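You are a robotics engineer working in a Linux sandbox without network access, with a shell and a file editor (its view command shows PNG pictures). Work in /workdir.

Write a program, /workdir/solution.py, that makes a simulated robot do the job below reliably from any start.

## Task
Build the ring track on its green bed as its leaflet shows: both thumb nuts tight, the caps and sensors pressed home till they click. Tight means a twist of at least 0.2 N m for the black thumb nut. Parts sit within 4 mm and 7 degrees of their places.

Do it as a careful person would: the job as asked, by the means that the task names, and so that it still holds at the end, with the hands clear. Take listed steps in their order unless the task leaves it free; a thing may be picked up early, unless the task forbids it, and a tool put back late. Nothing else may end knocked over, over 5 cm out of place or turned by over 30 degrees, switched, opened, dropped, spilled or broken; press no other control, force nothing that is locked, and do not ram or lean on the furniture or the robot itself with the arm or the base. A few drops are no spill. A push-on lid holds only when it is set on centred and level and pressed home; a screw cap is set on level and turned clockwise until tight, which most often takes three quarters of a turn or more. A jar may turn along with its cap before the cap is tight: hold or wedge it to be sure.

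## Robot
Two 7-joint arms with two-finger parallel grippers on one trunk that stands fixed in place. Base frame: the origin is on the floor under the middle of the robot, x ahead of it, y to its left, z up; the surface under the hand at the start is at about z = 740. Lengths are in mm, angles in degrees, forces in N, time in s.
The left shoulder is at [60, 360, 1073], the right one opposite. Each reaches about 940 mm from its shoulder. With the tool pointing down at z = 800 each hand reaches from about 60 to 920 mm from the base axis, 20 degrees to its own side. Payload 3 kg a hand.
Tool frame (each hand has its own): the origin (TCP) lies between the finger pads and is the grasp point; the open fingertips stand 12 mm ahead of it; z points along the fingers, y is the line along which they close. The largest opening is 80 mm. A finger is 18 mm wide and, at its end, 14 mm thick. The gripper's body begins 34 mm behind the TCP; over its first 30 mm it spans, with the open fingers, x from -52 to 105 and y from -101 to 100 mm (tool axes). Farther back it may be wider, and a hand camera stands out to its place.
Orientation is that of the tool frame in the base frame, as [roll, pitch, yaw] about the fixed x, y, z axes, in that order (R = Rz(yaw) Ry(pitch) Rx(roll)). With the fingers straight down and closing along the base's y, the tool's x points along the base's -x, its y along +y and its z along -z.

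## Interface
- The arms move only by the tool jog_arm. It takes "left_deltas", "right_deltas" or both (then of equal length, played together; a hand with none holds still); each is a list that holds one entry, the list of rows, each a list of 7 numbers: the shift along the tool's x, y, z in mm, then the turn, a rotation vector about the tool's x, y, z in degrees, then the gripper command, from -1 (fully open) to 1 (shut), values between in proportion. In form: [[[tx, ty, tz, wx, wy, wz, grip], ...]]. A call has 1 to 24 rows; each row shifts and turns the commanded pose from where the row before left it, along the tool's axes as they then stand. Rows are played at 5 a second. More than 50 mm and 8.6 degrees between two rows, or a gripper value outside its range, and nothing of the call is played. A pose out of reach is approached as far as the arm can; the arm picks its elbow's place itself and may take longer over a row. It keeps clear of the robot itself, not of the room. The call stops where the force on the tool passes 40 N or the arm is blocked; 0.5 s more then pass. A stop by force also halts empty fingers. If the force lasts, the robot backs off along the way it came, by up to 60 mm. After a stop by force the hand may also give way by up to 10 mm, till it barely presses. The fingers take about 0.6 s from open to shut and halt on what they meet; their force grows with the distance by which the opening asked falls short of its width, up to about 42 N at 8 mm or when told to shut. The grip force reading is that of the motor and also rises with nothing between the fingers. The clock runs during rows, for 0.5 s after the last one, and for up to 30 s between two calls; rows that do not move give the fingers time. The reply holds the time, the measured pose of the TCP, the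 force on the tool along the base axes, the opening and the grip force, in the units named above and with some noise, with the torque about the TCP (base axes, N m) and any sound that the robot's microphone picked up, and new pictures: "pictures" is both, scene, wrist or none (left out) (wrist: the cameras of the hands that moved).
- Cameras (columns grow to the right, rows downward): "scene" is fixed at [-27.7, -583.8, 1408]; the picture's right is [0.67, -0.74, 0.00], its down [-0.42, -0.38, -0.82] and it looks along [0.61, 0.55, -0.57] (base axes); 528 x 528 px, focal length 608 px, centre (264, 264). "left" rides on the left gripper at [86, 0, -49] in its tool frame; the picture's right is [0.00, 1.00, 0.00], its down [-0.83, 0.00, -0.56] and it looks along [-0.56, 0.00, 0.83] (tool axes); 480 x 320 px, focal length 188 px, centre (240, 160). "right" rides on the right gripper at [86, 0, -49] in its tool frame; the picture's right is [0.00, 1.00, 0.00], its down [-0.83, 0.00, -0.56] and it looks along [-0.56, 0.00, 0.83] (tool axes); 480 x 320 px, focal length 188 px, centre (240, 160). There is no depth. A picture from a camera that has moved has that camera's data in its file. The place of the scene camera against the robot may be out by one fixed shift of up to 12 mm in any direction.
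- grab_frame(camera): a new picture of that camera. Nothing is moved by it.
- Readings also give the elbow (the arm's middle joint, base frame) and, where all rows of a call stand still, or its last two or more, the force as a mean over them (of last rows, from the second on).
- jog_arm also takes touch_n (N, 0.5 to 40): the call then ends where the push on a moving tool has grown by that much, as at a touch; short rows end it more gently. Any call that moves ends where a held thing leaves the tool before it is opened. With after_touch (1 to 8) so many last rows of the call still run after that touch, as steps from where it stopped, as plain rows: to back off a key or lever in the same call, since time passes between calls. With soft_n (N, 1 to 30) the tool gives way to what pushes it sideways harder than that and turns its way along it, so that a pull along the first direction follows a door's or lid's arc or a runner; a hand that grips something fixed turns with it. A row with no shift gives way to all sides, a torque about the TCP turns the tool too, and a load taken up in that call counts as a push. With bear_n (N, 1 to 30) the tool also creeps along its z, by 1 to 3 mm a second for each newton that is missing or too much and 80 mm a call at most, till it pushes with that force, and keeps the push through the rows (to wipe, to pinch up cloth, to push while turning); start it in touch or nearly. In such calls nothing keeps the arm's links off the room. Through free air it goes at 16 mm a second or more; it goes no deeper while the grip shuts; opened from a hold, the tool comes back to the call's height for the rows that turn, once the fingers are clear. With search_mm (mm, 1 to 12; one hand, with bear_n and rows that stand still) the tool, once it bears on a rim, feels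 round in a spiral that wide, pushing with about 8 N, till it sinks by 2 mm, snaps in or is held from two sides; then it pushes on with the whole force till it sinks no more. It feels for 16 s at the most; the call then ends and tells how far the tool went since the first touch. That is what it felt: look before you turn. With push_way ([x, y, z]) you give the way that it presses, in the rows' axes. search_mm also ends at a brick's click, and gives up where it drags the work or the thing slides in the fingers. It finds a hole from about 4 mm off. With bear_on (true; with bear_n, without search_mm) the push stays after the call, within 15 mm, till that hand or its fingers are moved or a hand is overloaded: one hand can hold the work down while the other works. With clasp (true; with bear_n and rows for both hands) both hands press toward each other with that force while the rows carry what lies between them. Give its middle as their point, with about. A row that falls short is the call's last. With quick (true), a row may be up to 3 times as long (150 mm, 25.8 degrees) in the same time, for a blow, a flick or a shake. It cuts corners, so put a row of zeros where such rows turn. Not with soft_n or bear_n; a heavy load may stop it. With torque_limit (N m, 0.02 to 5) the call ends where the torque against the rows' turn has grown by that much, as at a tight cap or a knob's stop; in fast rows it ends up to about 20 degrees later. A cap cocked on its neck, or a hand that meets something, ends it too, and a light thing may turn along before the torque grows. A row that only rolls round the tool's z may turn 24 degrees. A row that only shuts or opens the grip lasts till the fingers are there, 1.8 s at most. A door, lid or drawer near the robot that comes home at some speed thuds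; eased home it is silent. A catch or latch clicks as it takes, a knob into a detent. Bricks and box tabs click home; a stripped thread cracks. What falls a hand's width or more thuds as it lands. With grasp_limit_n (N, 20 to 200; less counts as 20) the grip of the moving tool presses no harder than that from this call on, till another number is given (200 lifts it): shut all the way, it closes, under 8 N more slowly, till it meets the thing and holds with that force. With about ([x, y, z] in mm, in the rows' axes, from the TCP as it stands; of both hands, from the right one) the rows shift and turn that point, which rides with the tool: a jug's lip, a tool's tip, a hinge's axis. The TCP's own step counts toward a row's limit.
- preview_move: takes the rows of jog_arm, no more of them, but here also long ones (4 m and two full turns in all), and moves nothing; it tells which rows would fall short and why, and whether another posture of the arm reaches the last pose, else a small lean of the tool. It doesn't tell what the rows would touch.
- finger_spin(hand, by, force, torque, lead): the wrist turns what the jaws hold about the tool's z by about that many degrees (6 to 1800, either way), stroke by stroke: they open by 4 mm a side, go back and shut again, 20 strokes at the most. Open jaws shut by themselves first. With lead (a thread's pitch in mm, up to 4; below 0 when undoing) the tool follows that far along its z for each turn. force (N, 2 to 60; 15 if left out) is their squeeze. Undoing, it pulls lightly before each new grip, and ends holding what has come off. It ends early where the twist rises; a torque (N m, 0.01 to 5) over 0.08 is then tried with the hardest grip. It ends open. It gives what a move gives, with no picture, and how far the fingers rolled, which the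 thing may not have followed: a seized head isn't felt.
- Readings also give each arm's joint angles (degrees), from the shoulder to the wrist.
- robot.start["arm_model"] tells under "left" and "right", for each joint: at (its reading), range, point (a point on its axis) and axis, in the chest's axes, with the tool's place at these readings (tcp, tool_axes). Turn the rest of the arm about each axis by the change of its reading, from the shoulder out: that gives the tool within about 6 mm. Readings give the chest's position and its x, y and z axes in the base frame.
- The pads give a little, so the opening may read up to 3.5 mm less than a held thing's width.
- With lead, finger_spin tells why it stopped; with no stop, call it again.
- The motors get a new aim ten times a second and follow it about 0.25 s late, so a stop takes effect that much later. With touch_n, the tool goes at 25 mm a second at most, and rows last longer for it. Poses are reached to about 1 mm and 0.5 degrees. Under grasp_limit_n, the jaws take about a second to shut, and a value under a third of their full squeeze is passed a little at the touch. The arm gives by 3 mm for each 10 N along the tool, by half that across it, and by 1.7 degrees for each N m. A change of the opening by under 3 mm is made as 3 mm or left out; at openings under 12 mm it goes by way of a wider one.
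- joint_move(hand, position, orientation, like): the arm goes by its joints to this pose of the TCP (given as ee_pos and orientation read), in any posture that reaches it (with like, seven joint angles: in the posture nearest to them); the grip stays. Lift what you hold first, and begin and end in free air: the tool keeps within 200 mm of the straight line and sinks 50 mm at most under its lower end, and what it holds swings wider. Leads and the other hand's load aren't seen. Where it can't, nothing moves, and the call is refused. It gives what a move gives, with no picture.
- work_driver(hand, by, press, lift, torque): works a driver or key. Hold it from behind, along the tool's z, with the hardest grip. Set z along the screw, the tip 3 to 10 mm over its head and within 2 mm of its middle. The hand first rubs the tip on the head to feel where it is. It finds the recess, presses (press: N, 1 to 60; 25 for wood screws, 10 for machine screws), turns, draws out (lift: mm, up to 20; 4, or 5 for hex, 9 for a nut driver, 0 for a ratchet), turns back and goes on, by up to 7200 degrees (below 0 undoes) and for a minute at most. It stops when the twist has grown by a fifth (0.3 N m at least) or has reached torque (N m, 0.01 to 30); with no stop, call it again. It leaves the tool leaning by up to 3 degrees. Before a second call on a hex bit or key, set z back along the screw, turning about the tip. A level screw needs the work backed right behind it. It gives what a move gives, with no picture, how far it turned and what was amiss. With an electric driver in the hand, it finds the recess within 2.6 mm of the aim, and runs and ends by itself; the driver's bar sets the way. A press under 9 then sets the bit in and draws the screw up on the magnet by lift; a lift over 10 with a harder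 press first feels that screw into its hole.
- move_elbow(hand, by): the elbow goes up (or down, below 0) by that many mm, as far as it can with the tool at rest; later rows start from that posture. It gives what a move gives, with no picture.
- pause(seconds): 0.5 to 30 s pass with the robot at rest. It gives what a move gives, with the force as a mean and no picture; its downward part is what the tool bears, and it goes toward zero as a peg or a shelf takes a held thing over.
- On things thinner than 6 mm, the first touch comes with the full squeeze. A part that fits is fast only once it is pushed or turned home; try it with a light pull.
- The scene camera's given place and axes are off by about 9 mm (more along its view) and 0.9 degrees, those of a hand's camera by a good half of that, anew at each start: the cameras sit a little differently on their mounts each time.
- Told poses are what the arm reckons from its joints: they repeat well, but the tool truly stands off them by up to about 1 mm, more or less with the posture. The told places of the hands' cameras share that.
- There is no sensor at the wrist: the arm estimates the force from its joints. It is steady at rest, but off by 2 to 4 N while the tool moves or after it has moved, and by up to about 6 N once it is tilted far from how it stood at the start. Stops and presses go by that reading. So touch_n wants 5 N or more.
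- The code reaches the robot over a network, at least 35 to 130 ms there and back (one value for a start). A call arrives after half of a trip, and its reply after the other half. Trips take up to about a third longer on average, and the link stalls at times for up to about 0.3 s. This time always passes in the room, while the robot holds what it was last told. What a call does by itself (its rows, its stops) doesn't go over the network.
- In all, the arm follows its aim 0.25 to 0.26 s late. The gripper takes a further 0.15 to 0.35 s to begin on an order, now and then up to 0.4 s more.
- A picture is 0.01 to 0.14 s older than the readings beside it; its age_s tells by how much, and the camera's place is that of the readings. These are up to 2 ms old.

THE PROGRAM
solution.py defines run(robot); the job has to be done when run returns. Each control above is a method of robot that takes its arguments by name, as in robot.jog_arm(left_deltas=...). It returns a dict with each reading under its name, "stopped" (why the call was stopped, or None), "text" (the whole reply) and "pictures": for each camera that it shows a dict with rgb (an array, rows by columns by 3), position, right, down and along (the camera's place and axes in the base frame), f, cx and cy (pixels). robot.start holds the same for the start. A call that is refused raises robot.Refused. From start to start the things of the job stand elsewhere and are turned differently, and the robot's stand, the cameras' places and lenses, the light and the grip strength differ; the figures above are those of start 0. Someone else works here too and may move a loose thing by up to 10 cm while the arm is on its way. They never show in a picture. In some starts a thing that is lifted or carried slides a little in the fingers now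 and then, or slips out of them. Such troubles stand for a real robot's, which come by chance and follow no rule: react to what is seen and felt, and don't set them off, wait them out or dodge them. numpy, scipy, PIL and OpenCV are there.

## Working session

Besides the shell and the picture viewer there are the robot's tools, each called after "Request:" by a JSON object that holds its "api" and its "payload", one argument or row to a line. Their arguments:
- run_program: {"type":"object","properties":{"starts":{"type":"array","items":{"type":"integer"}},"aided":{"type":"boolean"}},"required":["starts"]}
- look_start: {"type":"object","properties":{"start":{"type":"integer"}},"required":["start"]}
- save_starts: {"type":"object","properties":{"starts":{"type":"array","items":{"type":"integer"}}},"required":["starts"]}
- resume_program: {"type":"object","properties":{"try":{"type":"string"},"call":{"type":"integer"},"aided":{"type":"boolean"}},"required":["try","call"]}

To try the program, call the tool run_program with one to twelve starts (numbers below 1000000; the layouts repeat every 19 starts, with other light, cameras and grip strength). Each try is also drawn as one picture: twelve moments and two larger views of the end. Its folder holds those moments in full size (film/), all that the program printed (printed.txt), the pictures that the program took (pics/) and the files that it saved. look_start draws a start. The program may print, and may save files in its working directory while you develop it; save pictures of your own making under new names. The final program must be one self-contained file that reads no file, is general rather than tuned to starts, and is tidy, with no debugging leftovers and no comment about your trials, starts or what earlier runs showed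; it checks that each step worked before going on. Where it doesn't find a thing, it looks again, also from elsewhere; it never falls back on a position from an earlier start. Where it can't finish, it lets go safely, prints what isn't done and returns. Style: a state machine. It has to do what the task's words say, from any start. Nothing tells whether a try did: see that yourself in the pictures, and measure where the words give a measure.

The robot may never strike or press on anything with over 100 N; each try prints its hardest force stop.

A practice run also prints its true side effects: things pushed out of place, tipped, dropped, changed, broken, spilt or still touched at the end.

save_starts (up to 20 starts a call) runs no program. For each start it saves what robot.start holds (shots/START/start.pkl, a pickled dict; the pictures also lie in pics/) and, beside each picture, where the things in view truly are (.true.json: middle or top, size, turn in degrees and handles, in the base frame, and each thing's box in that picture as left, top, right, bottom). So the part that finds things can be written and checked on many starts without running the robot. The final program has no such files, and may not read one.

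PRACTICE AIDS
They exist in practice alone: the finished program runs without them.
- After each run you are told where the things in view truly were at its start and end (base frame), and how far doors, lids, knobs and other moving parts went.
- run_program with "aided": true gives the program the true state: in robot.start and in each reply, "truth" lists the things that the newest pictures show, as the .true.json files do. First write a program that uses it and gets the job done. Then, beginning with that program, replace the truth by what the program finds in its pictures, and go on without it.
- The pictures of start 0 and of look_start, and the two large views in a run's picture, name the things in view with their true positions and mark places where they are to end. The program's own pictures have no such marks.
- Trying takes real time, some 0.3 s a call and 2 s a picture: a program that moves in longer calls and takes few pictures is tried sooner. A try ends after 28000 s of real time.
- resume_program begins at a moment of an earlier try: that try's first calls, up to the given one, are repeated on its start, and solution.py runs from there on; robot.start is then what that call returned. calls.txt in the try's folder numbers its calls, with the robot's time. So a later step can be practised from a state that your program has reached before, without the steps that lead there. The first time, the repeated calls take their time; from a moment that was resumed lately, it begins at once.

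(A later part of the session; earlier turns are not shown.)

Request:
{"api": "run_program", "payload": {
  "starts": [270,271,272,273,274,275,276,277,278,279]
}}

```text
start 270: the program ran to its end; ended at 1303 s after 539 calls; force stops 0; side effects: none; picture: runs/072_start270/film.png
truly, at the start (base frame, mm): leaf spring middle [574.0, -36.0, 780.0], turned -90.0 degrees; leaf spring middle [622.0, -40.0, 780.0], turned -90.0 degrees; magnet coil middle [835.0, -129.0, 760.0], turned 67.0 degrees; balance weight middle [563.0, 67.0, 749.0], turned -178.0 degrees; balance weight middle [621.0, -135.0, 749.0], turned -97.0 degrees; track carrier middle [508.0, 239.0, 768.0], turned -126.0 degrees; ring chute middle [639.0, 372.0, 750.0], turned -5.0 degrees; cover rail middle [625.0, 459.0, 744.0], turned -5.0 degrees; end stop middle [487.0, 45.0, 747.0], turned 141.0 degrees; weight cap middle [634.0, -84.0, 746.0], turned 28.0 degrees; weight cap middle [485.0, -88.0, 746.0], turned -113.0 degrees; black thumb nut middle [719.0, 88.0, 749.0], turned -15.0 degrees; black thumb nut middle [690.0, -2.0, 749.0], turned 32.0 degrees; ring sensor middle [511.0, 135.0, 748.0], turned -56.0 degrees; ring sensor middle [723.0, 144.0, 748.0], turned 75.0 degrees; roller cap middle [579.0, -267.0, 746.0], turned -90.0 degrees
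truly, at the end (base frame, mm): leaf spring middle [644.0, 87.0, 797.0], turned -90.0 degrees; leaf spring middle [644.0, 193.0, 797.0], turned -90.0 degrees; magnet coil middle [644.0, 140.0, 780.0], turned 90.0 degrees; balance weight middle [644.0, 234.0, 769.0], turned -102.0 degrees; balance weight middle [644.0, 46.0, 769.0], turned -6.0 degrees; track carrier middle [645.0, 132.0, 843.0], turned -90.0 degrees; ring chute middle [645.0, 130.0, 854.0], turned -90.0 degrees; cover rail middle [645.0, 140.0, 858.0], turned -90.0 degrees; end stop middle [644.0, 32.0, 860.0], turned 90.0 degrees; weight cap middle [644.0, 46.0, 786.0], turned 16.0 degrees; weight cap middle [644.0, 234.0, 786.0], turned -140.0 degrees; black thumb nut middle [654.0, 168.0, 871.0], turned -22.0 degrees; black thumb nut middle [655.0, 96.0, 871.0], turned -43.0 degrees; ring sensor middle [637.0, 61.0, 871.0], turned -87.0 degrees; ring sensor middle [637.0, 218.0, 871.0], turned 31.0 degrees; ring track leaflet middle [896.0, 189.0, 873.0], turned -89.0 degrees
The coil is in place.
The left spring is in place.
The right spring is in place.
The left weight is in place.
The right weight is in place.
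The left cap is in place.
The right cap is in place.
The carrier is in place.
The chute is in place.
The rail is in place.
The left nut is in place.
The right nut is in place.
The stop is in place.
The left sensor is in place.
The right sensor is in place.
The ring track is built.

start 271: the program ran to its end; ended at 1267 s after 507 calls; force stops 0; side effects: none; picture: runs/072_start271/film.png
truly, at the start (base frame, mm): leaf spring middle [524.0, -36.0, 780.0], turned -90.0 degrees; leaf spring middle [572.0, -40.0, 780.0], turned -90.0 degrees; magnet coil middle [645.0, -85.0, 760.0], turned -20.0 degrees; balance weight middle [578.0, -188.0, 749.0], turned 89.0 degrees; balance weight middle [714.0, 144.0, 749.0], turned -24.0 degrees; track carrier middle [496.0, 112.0, 768.0], turned -111.0 degrees; ring chute middle [567.0, 329.0, 750.0], turned 23.0 degrees; cover rail middle [579.0, 455.0, 744.0], turned -177.0 degrees; end stop middle [548.0, -103.0, 747.0], turned -150.0 degrees; weight cap middle [459.0, -108.0, 746.0], turned -109.0 degrees; weight cap middle [736.0, -178.0, 746.0], turned 7.0 degrees; black thumb nut middle [682.0, 57.0, 749.0], turned -75.0 degrees; black thumb nut middle [632.0, -187.0, 749.0], turned 138.0 degrees; ring sensor middle [717.0, -9.0, 748.0], turned 135.0 degrees; ring sensor middle [714.0, -61.0, 748.0], turned 17.0 degrees; roller cap middle [529.0, -267.0, 746.0], turned -90.0 degrees
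truly, at the end (base frame, mm): leaf spring middle [594.0, 87.0, 797.0], turned -90.0 degrees; leaf spring middle [594.0, 193.0, 797.0], turned -90.0 degrees; magnet coil middle [594.0, 140.0, 780.0], turned -90.0 degrees; balance weight middle [594.0, 46.0, 769.0], turned -133.0 degrees; balance weight middle [594.0, 234.0, 769.0], turned 23.0 degrees; track carrier middle [594.0, 132.0, 843.0], turned -90.0 degrees; ring chute middle [594.0, 129.0, 854.0], turned -90.0 degrees; cover rail middle [594.0, 138.0, 858.0], turned -90.0 degrees; end stop middle [593.0, 32.0, 860.0], turned -90.0 degrees; weight cap middle [594.0, 234.0, 786.0], turned -139.0 degrees; weight cap middle [594.0, 46.0, 786.0], turned 68.0 degrees; black thumb nut middle [604.0, 168.0, 871.0], turned 106.0 degrees; black thumb nut middle [604.0, 96.0, 871.0], turned 141.0 degrees; ring sensor middle [586.0, 217.0, 871.0], turned 39.0 degrees; ring sensor middle [587.0, 60.0, 871.0], turned -91.0 degrees; thrust washer middle [459.0, -414.0, 744.0], turned -90.0 degrees
The coil is in place.
The left spring is in place.
The right spring is in place.
The left weight is in place.
The right weight is in place.
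The left cap is in place.
The right cap is in place.
The carrier is in place.
The chute is in place.
The rail is in place.
The left nut is in place.
The right nut is in place.
The stop is in place.
The left sensor is in place.
The right sensor is in place.
The ring track is built.

start 272: the program ran to its end; ended at 1171 s after 472 calls; force stops 0; side effects: none; picture: runs/072_start272/film.png
truly, at the start (base frame, mm): leaf spring middle [474.0, -136.0, 780.0], turned -90.0 degrees; leaf spring middle [522.0, -140.0, 780.0], turned -90.0 degrees; magnet coil middle [393.0, -149.0, 760.0], turned 26.0 degrees; balance weight middle [384.0, -229.0, 749.0], turned 129.0 degrees; balance weight middle [622.0, -100.0, 749.0], turned 9.0 degrees; track carrier middle [435.0, 214.0, 768.0], turned -13.0 degrees; ring chute middle [545.0, 294.0, 750.0], turned -1.0 degrees; cover rail middle [574.0, 357.0, 744.0], turned 0.0 degrees; end stop middle [655.0, -222.0, 747.0], turned -70.0 degrees; weight cap middle [643.0, -23.0, 746.0], turned 142.0 degrees; weight cap middle [377.0, 104.0, 746.0], turned -108.0 degrees; black thumb nut middle [761.0, -225.0, 749.0], turned -80.0 degrees; black thumb nut middle [401.0, 33.0, 749.0], turned 73.0 degrees; ring sensor middle [459.0, 108.0, 748.0], turned -133.0 degrees; ring sensor middle [424.0, -69.0, 748.0], turned 47.0 degrees; roller cap middle [479.0, -367.0, 746.0], turned -90.0 degrees
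truly, at the end (base frame, mm): leaf spring middle [544.0, -13.0, 797.0], turned -90.0 degrees; leaf spring middle [544.0, 93.0, 797.0], turned -90.0 degrees; magnet coil middle [544.0, 40.0, 780.0], turned 90.0 degrees; balance weight middle [544.0, 134.0, 769.0], turned 168.0 degrees; balance weight middle [544.0, -54.0, 769.0], turned -143.0 degrees; track carrier middle [544.0, 32.0, 843.0], turned -90.0 degrees; ring chute middle [544.0, 29.0, 854.0], turned -91.0 degrees; cover rail middle [544.0, 39.0, 858.0], turned -90.0 degrees; end stop middle [543.0, -68.0, 860.0], turned 90.0 degrees; weight cap middle [544.0, -54.0, 786.0], turned -176.0 degrees; weight cap middle [544.0, 134.0, 786.0], turned -85.0 degrees; black thumb nut middle [554.0, -4.0, 871.0], turned -143.0 degrees; black thumb nut middle [554.0, 68.0, 871.0], turned 101.0 degrees; ring sensor middle [536.0, -40.0, 871.0], turned -41.0 degrees; ring sensor middle [536.0, 117.0, 871.0], turned -134.0 degrees; ring track leaflet middle [790.0, 46.0, 873.0], turned -87.0 degrees
The coil is in place.
The left spring is in place.
The right spring is in place.
The left weight is in place.
The right weight is in place.
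The left cap is in place.
The right cap is in place.
The carrier is in place.
The chute is in place.
The rail is in place.
The left nut is in place.
The right nut is in place.
The stop is in place.
The left sensor is in place.
The right sensor is in place.
The ring track is built.

start 273: the program ran to its end; ended at 1294 s after 535 calls; force stops 0; side effects: none; picture: runs/072_start273/film.png
truly, at the start (base frame, mm): leaf spring middle [574.0, -186.0, 780.0], turned -90.0 degrees; leaf spring middle [622.0, -190.0, 780.0], turned -90.0 degrees; magnet coil middle [562.0, -6.0, 760.0], turned 61.0 degrees; balance weight middle [722.0, -23.0, 749.0], turned 39.0 degrees; balance weight middle [592.0, -323.0, 749.0], turned -75.0 degrees; track carrier middle [680.0, 159.0, 768.0], turned 166.0 degrees; ring chute middle [725.0, 244.0, 750.0], turned -179.0 degrees; cover rail middle [653.0, 310.0, 744.0], turned -3.0 degrees; end stop middle [504.0, -318.0, 747.0], turned -38.0 degrees; weight cap middle [503.0, -151.0, 746.0], turned -107.0 degrees; weight cap middle [512.0, -100.0, 746.0], turned 57.0 degrees; black thumb nut middle [700.0, -227.0, 749.0], turned 174.0 degrees; black thumb nut middle [479.0, -195.0, 749.0], turned 79.0 degrees; ring sensor middle [611.0, -399.0, 748.0], turned 92.0 degrees; ring sensor middle [695.0, -393.0, 748.0], turned 79.0 degrees; roller cap middle [579.0, -417.0, 746.0], turned -90.0 degrees
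truly, at the end (base frame, mm): leaf spring middle [644.0, -63.0, 797.0], turned -90.0 degrees; leaf spring middle [644.0, 43.0, 797.0], turned -90.0 degrees; magnet coil middle [644.0, -10.0, 780.0], turned -180.0 degrees; balance weight middle [644.0, -104.0, 769.0], turned -71.0 degrees; balance weight middle [644.0, 84.0, 769.0], turned 39.0 degrees; track carrier middle [644.0, -18.0, 843.0], turned -90.0 degrees; ring chute middle [644.0, -20.0, 854.0], turned -90.0 degrees; cover rail middle [644.0, -11.0, 858.0], turned -90.0 degrees; end stop middle [645.0, -118.0, 860.0], turned 90.0 degrees; weight cap middle [644.0, -104.0, 786.0], turned -48.0 degrees; weight cap middle [644.0, 84.0, 786.0], turned 15.0 degrees; black thumb nut middle [655.0, -54.0, 871.0], turned 101.0 degrees; black thumb nut middle [654.0, 18.0, 871.0], turned 121.0 degrees; ring sensor middle [636.0, -89.0, 871.0], turned -86.0 degrees; ring sensor middle [636.0, 68.0, 871.0], turned 156.0 degrees; ring track leaflet middle [906.0, -10.0, 873.0], turned -90.0 degrees
The coil is in place.
The left spring is in place.
The right spring is in place.
The left weight is in place.
carry: the right arm was stopped: stopped in row 20 (right hand): the held thing left the tool; the commanded pose is now the measured one
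The right weight is in place.
The left cap is in place.
The right cap is in place.
The carrier is in place.
The chute is in place.
The rail is in place.
The left nut is in place.
The right nut is in place.
The stop is in place.
The left sensor is in place.
The right sensor is in place.
The ring track is built.

start 274: the program ran to its end; ended at 1275 s after 511 calls; force stops 0; side effects: none; picture: runs/072_start274/film.png
truly, at the start (base frame, mm): leaf spring middle [424.0, -136.0, 780.0], turned -90.0 degrees; leaf spring middle [472.0, -140.0, 780.0], turned -90.0 degrees; magnet coil middle [593.0, -256.0, 760.0], turned 138.0 degrees; balance weight middle [450.0, -190.0, 749.0], turned -92.0 degrees; balance weight middle [322.0, 101.0, 749.0], turned -61.0 degrees; track carrier middle [594.0, 64.0, 768.0], turned -114.0 degrees; ring chute middle [512.0, 244.0, 750.0], turned 32.0 degrees; cover rail middle [490.0, 364.0, 744.0], turned 0.0 degrees; end stop middle [367.0, 31.0, 747.0], turned -20.0 degrees; weight cap middle [307.0, -52.0, 746.0], turned -9.0 degrees; weight cap middle [366.0, -238.0, 746.0], turned 25.0 degrees; black thumb nut middle [568.0, -77.0, 749.0], turned -15.0 degrees; black thumb nut middle [544.0, -183.0, 749.0], turned 24.0 degrees; ring sensor middle [301.0, -209.0, 748.0], turned -25.0 degrees; ring sensor middle [602.0, -330.0, 748.0], turned 83.0 degrees; ring track leaflet middle [756.0, 40.0, 873.0], turned -90.0 degrees
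truly, at the end (base frame, mm): leaf spring middle [494.0, -13.0, 797.0], turned -90.0 degrees; leaf spring middle [494.0, 93.0, 797.0], turned -90.0 degrees; magnet coil middle [494.0, 40.0, 780.0], turned -180.0 degrees; balance weight middle [494.0, -54.0, 769.0], turned -121.0 degrees; balance weight middle [494.0, 134.0, 769.0], turned -48.0 degrees; track carrier middle [494.0, 32.0, 843.0], turned -90.0 degrees; ring chute middle [494.0, 29.0, 854.0], turned -90.0 degrees; cover rail middle [494.0, 39.0, 858.0], turned -90.0 degrees; end stop middle [494.0, -68.0, 860.0], turned 90.0 degrees; weight cap middle [494.0, -54.0, 786.0], turned 20.0 degrees; weight cap middle [494.0, 134.0, 786.0], turned 13.0 degrees; black thumb nut middle [504.0, -4.0, 871.0], turned -120.0 degrees; black thumb nut middle [504.0, 68.0, 871.0], turned 94.0 degrees; ring sensor middle [486.0, -40.0, 871.0], turned -91.0 degrees; ring sensor middle [486.0, 117.0, 871.0], turned -134.0 degrees; wire clamp middle [359.0, -437.0, 748.0], turned -90.0 degrees
The coil is in place.
The left spring is in place.
The right spring is in place.
The left weight is in place.
The right weight is in place.
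The left cap is in place.
The right cap is in place.
The carrier is in place.
The chute is in place.
The rail is in place.
The left nut is in place.
The right nut is in place.
The stop is in place.
The left sensor is in place.
The right sensor is in place.
The ring track is built.

start 275: the program ran to its end; ended at 1243 s after 492 calls; force stops 0; side effects: none; picture: runs/072_start275/film.png
truly, at the start (base frame, mm): leaf spring middle [574.0, -86.0, 780.0], turned -90.0 degrees; leaf spring middle [622.0, -90.0, 780.0], turned -90.0 degrees; magnet coil middle [508.0, -77.0, 760.0], turned 49.0 degrees; balance weight middle [756.0, 81.0, 749.0], turned 87.0 degrees; balance weight middle [722.0, 12.0, 749.0], turned -74.0 degrees; track carrier middle [490.0, 111.0, 768.0], turned 103.0 degrees; ring chute middle [591.0, 277.0, 750.0], turned -10.0 degrees; cover rail middle [619.0, 393.0, 744.0], turned -19.0 degrees; end stop middle [584.0, -26.0, 747.0], turned 42.0 degrees; weight cap middle [461.0, -153.0, 746.0], turned 123.0 degrees; weight cap middle [703.0, -129.0, 746.0], turned 81.0 degrees; black thumb nut middle [625.0, -290.0, 749.0], turned 145.0 degrees; black thumb nut middle [759.0, -90.0, 749.0], turned 121.0 degrees; ring sensor middle [707.0, -195.0, 748.0], turned 13.0 degrees; ring sensor middle [760.0, 182.0, 748.0], turned 76.0 degrees; roller cap middle [631.0, -207.0, 746.0], turned -80.0 degrees
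truly, at the end (base frame, mm): leaf spring middle [644.0, 143.0, 797.0], turned -90.0 degrees; leaf spring middle [644.0, 37.0, 797.0], turned -90.0 degrees; magnet coil middle [644.0, 90.0, 780.0], turned 0.0 degrees; balance weight middle [644.0, -4.0, 769.0], turned 180.0 degrees; balance weight middle [644.0, 184.0, 769.0], turned -32.0 degrees; track carrier middle [645.0, 82.0, 843.0], turned -90.0 degrees; ring chute middle [644.0, 79.0, 854.0], turned -90.0 degrees; cover rail middle [645.0, 89.0, 858.0], turned -90.0 degrees; end stop middle [645.0, -18.0, 860.0], turned 91.0 degrees; weight cap middle [644.0, 184.0, 786.0], turned 110.0 degrees; weight cap middle [644.0, -4.0, 786.0], turned 66.0 degrees; black thumb nut middle [654.0, 118.0, 871.0], turned 124.0 degrees; black thumb nut middle [655.0, 46.0, 871.0], turned 142.0 degrees; ring sensor middle [637.0, 167.0, 871.0], turned 109.0 degrees; ring sensor middle [636.0, 10.0, 871.0], turned -43.0 degrees; roller cap middle [631.0, -207.0, 746.0], turned -80.0 degrees
The coil is in place.
The left spring is in place.
The right spring is in place.
The left weight is in place.
The right weight is in place.
The left cap is in place.
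The right cap is in place.
The carrier is in place.
The chute is in place.
The rail is in place.
The left nut is in place.
The right nut is in place.
The stop is in place.
The left sensor is in place.
The right sensor is in place.
The ring track is built.

start 276: the program ran to its end; ended at 1217 s after 463 calls; force stops 0; side effects: none; picture: runs/072_start276/film.png
truly, at the start (base frame, mm): leaf spring middle [424.0, -136.0, 780.0], turned -90.0 degrees; leaf spring middle [472.0, -140.0, 780.0], turned -90.0 degrees; magnet coil middle [402.0, 104.0, 760.0], turned 88.0 degrees; balance weight middle [320.0, 98.0, 749.0], turned -59.0 degrees; balance weight middle [586.0, 27.0, 749.0], turned -32.0 degrees; track carrier middle [472.0, 212.0, 768.0], turned 2.0 degrees; ring chute middle [510.0, 292.0, 750.0], turned -3.0 degrees; cover rail middle [482.0, 367.0, 744.0], turned 1.0 degrees; end stop middle [432.0, -89.0, 747.0], turned 77.0 degrees; weight cap middle [616.0, 86.0, 746.0], turned -21.0 degrees; weight cap middle [434.0, -281.0, 746.0], turned 110.0 degrees; black thumb nut middle [588.0, -318.0, 749.0], turned 108.0 degrees; black thumb nut middle [602.0, -210.0, 749.0], turned -92.0 degrees; ring sensor middle [343.0, -101.0, 748.0], turned 28.0 degrees; ring sensor middle [369.0, -280.0, 748.0], turned -79.0 degrees; ring track leaflet middle [757.0, 1.0, 873.0], turned -89.0 degrees
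truly, at the end (base frame, mm): leaf spring middle [494.0, -13.0, 797.0], turned -90.0 degrees; leaf spring middle [494.0, 93.0, 797.0], turned -90.0 degrees; magnet coil middle [494.0, 40.0, 780.0], turned 90.0 degrees; balance weight middle [494.0, 134.0, 769.0], turned -41.0 degrees; balance weight middle [494.0, -54.0, 769.0], turned -49.0 degrees; track carrier middle [494.0, 32.0, 843.0], turned -90.0 degrees; ring chute middle [494.0, 30.0, 854.0], turned -91.0 degrees; cover rail middle [494.0, 39.0, 858.0], turned -90.0 degrees; end stop middle [492.0, -68.0, 860.0], turned 89.0 degrees; weight cap middle [494.0, 134.0, 786.0], turned -95.0 degrees; weight cap middle [494.0, -54.0, 786.0], turned 171.0 degrees; black thumb nut middle [504.0, 68.0, 871.0], turned 135.0 degrees; black thumb nut middle [504.0, -4.0, 871.0], turned -85.0 degrees; ring sensor middle [485.0, -40.0, 871.0], turned -91.0 degrees; ring sensor middle [486.0, 117.0, 871.0], turned -134.0 degrees; wire clamp middle [359.0, -437.0, 748.0], turned -90.0 degrees
The coil is in place.
The left spring is in place.
The right spring is in place.
The left weight is in place.
The right weight is in place.
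The left cap is in place.
The right cap is in place.
The carrier is in place.
The chute is in place.
The rail is in place.
The left nut is in place.
The right nut is in place.
The stop is in place.
The left sensor is in place.
The right sensor is in place.
The ring track is built.

start 277: the program ran to its end; ended at 1249 s after 497 calls; force stops 0; side effects: none; picture: runs/072_start277/film.png
truly, at the start (base frame, mm): leaf spring middle [474.0, -36.0, 780.0], turned -90.0 degrees; leaf spring middle [522.0, -40.0, 780.0], turned -90.0 degrees; magnet coil middle [678.0, -108.0, 760.0], turned 174.0 degrees; balance weight middle [407.0, 95.0, 749.0], turned -143.0 degrees; balance weight middle [658.0, 79.0, 749.0], turned 180.0 degrees; track carrier middle [429.0, 275.0, 768.0], turned 178.0 degrees; ring chute middle [544.0, 383.0, 750.0], turned 0.0 degrees; cover rail middle [569.0, 446.0, 744.0], turned -1.0 degrees; end stop middle [376.0, 7.0, 747.0], turned -126.0 degrees; weight cap middle [611.0, -106.0, 746.0], turned -27.0 degrees; weight cap middle [431.0, -141.0, 746.0], turned -37.0 degrees; black thumb nut middle [494.0, 8.0, 749.0], turned 85.0 degrees; black thumb nut middle [356.0, -154.0, 749.0], turned -80.0 degrees; ring sensor middle [549.0, -239.0, 748.0], turned -127.0 degrees; ring sensor middle [683.0, -13.0, 748.0], turned 102.0 degrees; roller cap middle [479.0, -267.0, 746.0], turned -90.0 degrees
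truly, at the end (base frame, mm): leaf spring middle [544.0, 87.0, 797.0], turned -90.0 degrees; leaf spring middle [544.0, 193.0, 797.0], turned -90.0 degrees; magnet coil middle [544.0, 140.0, 780.0], turned -90.0 degrees; balance weight middle [544.0, 234.0, 769.0], turned -47.0 degrees; balance weight middle [544.0, 46.0, 769.0], turned 120.0 degrees; track carrier middle [545.0, 132.0, 843.0], turned -90.0 degrees; ring chute middle [545.0, 129.0, 854.0], turned -90.0 degrees; cover rail middle [544.0, 139.0, 858.0], turned -90.0 degrees; end stop middle [545.0, 33.0, 860.0], turned -90.0 degrees; weight cap middle [544.0, 46.0, 786.0], turned 15.0 degrees; weight cap middle [544.0, 234.0, 786.0], turned -53.0 degrees; black thumb nut middle [555.0, 96.0, 871.0], turned 18.0 degrees; black thumb nut middle [554.0, 168.0, 871.0], turned -37.0 degrees; ring sensor middle [536.0, 218.0, 871.0], turned 61.0 degrees; ring sensor middle [536.0, 61.0, 871.0], turned -122.0 degrees; thrust washer middle [409.0, -414.0, 744.0], turned -90.0 degrees
The coil is in place.
The left spring is in place.
The right spring is in place.
The left weight is in place.
The right weight is in place.
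The left cap is in place.
The right cap is in place.
The carrier is in place.
The chute is in place.
The rail is in place.
The left nut is in place.
The right nut is in place.
The stop is in place.
The left sensor is in place.
The right sensor is in place.
The ring track is built.

start 278: the program ran to its end; ended at 1232 s after 504 calls; force stops 0; side effects: none; picture: runs/072_start278/film.png
truly, at the start (base frame, mm): leaf spring middle [524.0, -136.0, 780.0], turned -90.0 degrees; leaf spring middle [572.0, -140.0, 780.0], turned -90.0 degrees; magnet coil middle [429.0, -130.0, 760.0], turned -126.0 degrees; balance weight middle [447.0, -200.0, 749.0], turned 101.0 degrees; balance weight middle [691.0, 45.0, 749.0], turned 176.0 degrees; track carrier middle [482.0, 14.0, 768.0], turned -76.0 degrees; ring chute middle [495.0, 251.0, 750.0], turned -148.0 degrees; cover rail middle [648.0, 291.0, 744.0], turned -84.0 degrees; end stop middle [544.0, -312.0, 747.0], turned 52.0 degrees; weight cap middle [737.0, -199.0, 746.0], turned -25.0 degrees; weight cap middle [720.0, -260.0, 746.0], turned -144.0 degrees; black thumb nut middle [724.0, -103.0, 749.0], turned 161.0 degrees; black thumb nut middle [670.0, -97.0, 749.0], turned 37.0 degrees; ring sensor middle [503.0, -238.0, 748.0], turned -170.0 degrees; ring sensor middle [455.0, -280.0, 748.0], turned -178.0 degrees; roller cap middle [529.0, -367.0, 746.0], turned -90.0 degrees
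truly, at the end (base frame, mm): leaf spring middle [594.0, -13.0, 797.0], turned -90.0 degrees; leaf spring middle [594.0, 93.0, 797.0], turned -90.0 degrees; magnet coil middle [594.0, 40.0, 780.0], turned -90.0 degrees; balance weight middle [594.0, 134.0, 769.0], turned -155.0 degrees; balance weight middle [594.0, -54.0, 769.0], turned -95.0 degrees; track carrier middle [594.0, 32.0, 843.0], turned -90.0 degrees; ring chute middle [594.0, 29.0, 854.0], turned -89.0 degrees; cover rail middle [594.0, 39.0, 858.0], turned -90.0 degrees; end stop middle [595.0, -67.0, 860.0], turned 91.0 degrees; weight cap middle [594.0, -54.0, 786.0], turned 49.0 degrees; weight cap middle [594.0, 134.0, 786.0], turned -99.0 degrees; black thumb nut middle [604.0, 68.0, 871.0], turned 172.0 degrees; black thumb nut middle [604.0, -4.0, 871.0], turned -92.0 degrees; ring sensor middle [587.0, -40.0, 871.0], turned -76.0 degrees; ring sensor middle [586.0, 117.0, 871.0], turned 150.0 degrees; ring track leaflet middle [856.0, 40.0, 873.0], turned -90.0 degrees
The coil is in place.
The left spring is in place.
lift: the left arm was stopped: stopped in row 4 (left hand): the held thing left the tool; the commanded pose is now the measured one
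The right spring is in place.
The left weight is in place.
The right weight is in place.
The left cap is in place.
The right cap is in place.
The carrier is in place.
The chute is in place.
The rail is in place.
The left nut is in place.
carry: the right arm was stopped: stopped in row 22 (right hand): the held thing left the tool; the commanded pose is now the measured one
The right nut is in place.
The stop is in place.
The left sensor is in place.
The right sensor is in place.
The ring track is built.

start 279: the program ran to its end; ended at 1279 s after 498 calls; force stops 0; side effects: none; picture: runs/072_start279/film.png
truly, at the start (base frame, mm): leaf spring middle [574.0, -86.0, 780.0], turned -90.0 degrees; leaf spring middle [622.0, -90.0, 780.0], turned -90.0 degrees; magnet coil middle [480.0, -122.0, 760.0], turned -123.0 degrees; balance weight middle [528.0, 99.0, 749.0], turned -98.0 degrees; balance weight middle [534.0, 25.0, 749.0], turned 128.0 degrees; track carrier middle [545.0, 212.0, 768.0], turned 151.0 degrees; ring chute middle [616.0, 333.0, 750.0], turned -12.0 degrees; cover rail middle [610.0, 415.0, 744.0], turned 1.0 degrees; end stop middle [714.0, 0.0, 747.0], turned 7.0 degrees; weight cap middle [638.0, -262.0, 746.0], turned 126.0 degrees; weight cap middle [760.0, -49.0, 746.0], turned 79.0 degrees; black thumb nut middle [591.0, -162.0, 749.0], turned 164.0 degrees; black thumb nut middle [645.0, -144.0, 749.0], turned -137.0 degrees; ring sensor middle [736.0, 238.0, 748.0], turned 116.0 degrees; ring sensor middle [776.0, -138.0, 748.0], turned 40.0 degrees; roller cap middle [579.0, -317.0, 746.0], turned -90.0 degrees
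truly, at the end (base frame, mm): leaf spring middle [644.0, 143.0, 797.0], turned -90.0 degrees; leaf spring middle [644.0, 37.0, 797.0], turned -90.0 degrees; magnet coil middle [644.0, 90.0, 780.0], turned 180.0 degrees; balance weight middle [644.0, -4.0, 769.0], turned -156.0 degrees; balance weight middle [644.0, 184.0, 769.0], turned 21.0 degrees; track carrier middle [644.0, 82.0, 843.0], turned -90.0 degrees; ring chute middle [644.0, 80.0, 854.0], turned -91.0 degrees; cover rail middle [644.0, 89.0, 858.0], turned -91.0 degrees; end stop middle [642.0, -17.0, 860.0], turned 89.0 degrees; weight cap middle [644.0, 184.0, 786.0], turned 128.0 degrees; weight cap middle [644.0, -4.0, 786.0], turned 123.0 degrees; black thumb nut middle [654.0, 118.0, 871.0], turned -179.0 degrees; black thumb nut middle [654.0, 46.0, 871.0], turned 158.0 degrees; ring sensor middle [635.0, 11.0, 871.0], turned -70.0 degrees; ring sensor middle [637.0, 168.0, 871.0], turned 165.0 degrees; wire clamp middle [509.0, -387.0, 748.0], turned -90.0 degrees
The coil is in place.
The left spring is in place.
The right spring is in place.
The left weight is in place.
The right weight is in place.
The left cap is in place.
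The right cap is in place.
The carrier is in place.
The chute is in place.
The rail is in place.
The left nut is in place.
The right nut is in place.
The stop is in place.
The left sensor is in place.
The right sensor is in place.
The ring track is built.
```

```bash
cd /workdir && cmp solution.py cand_072.py && cp solution.py final_072.py && rm -rf src_072 && cp -r src src_072
```

```text
(no output)
```

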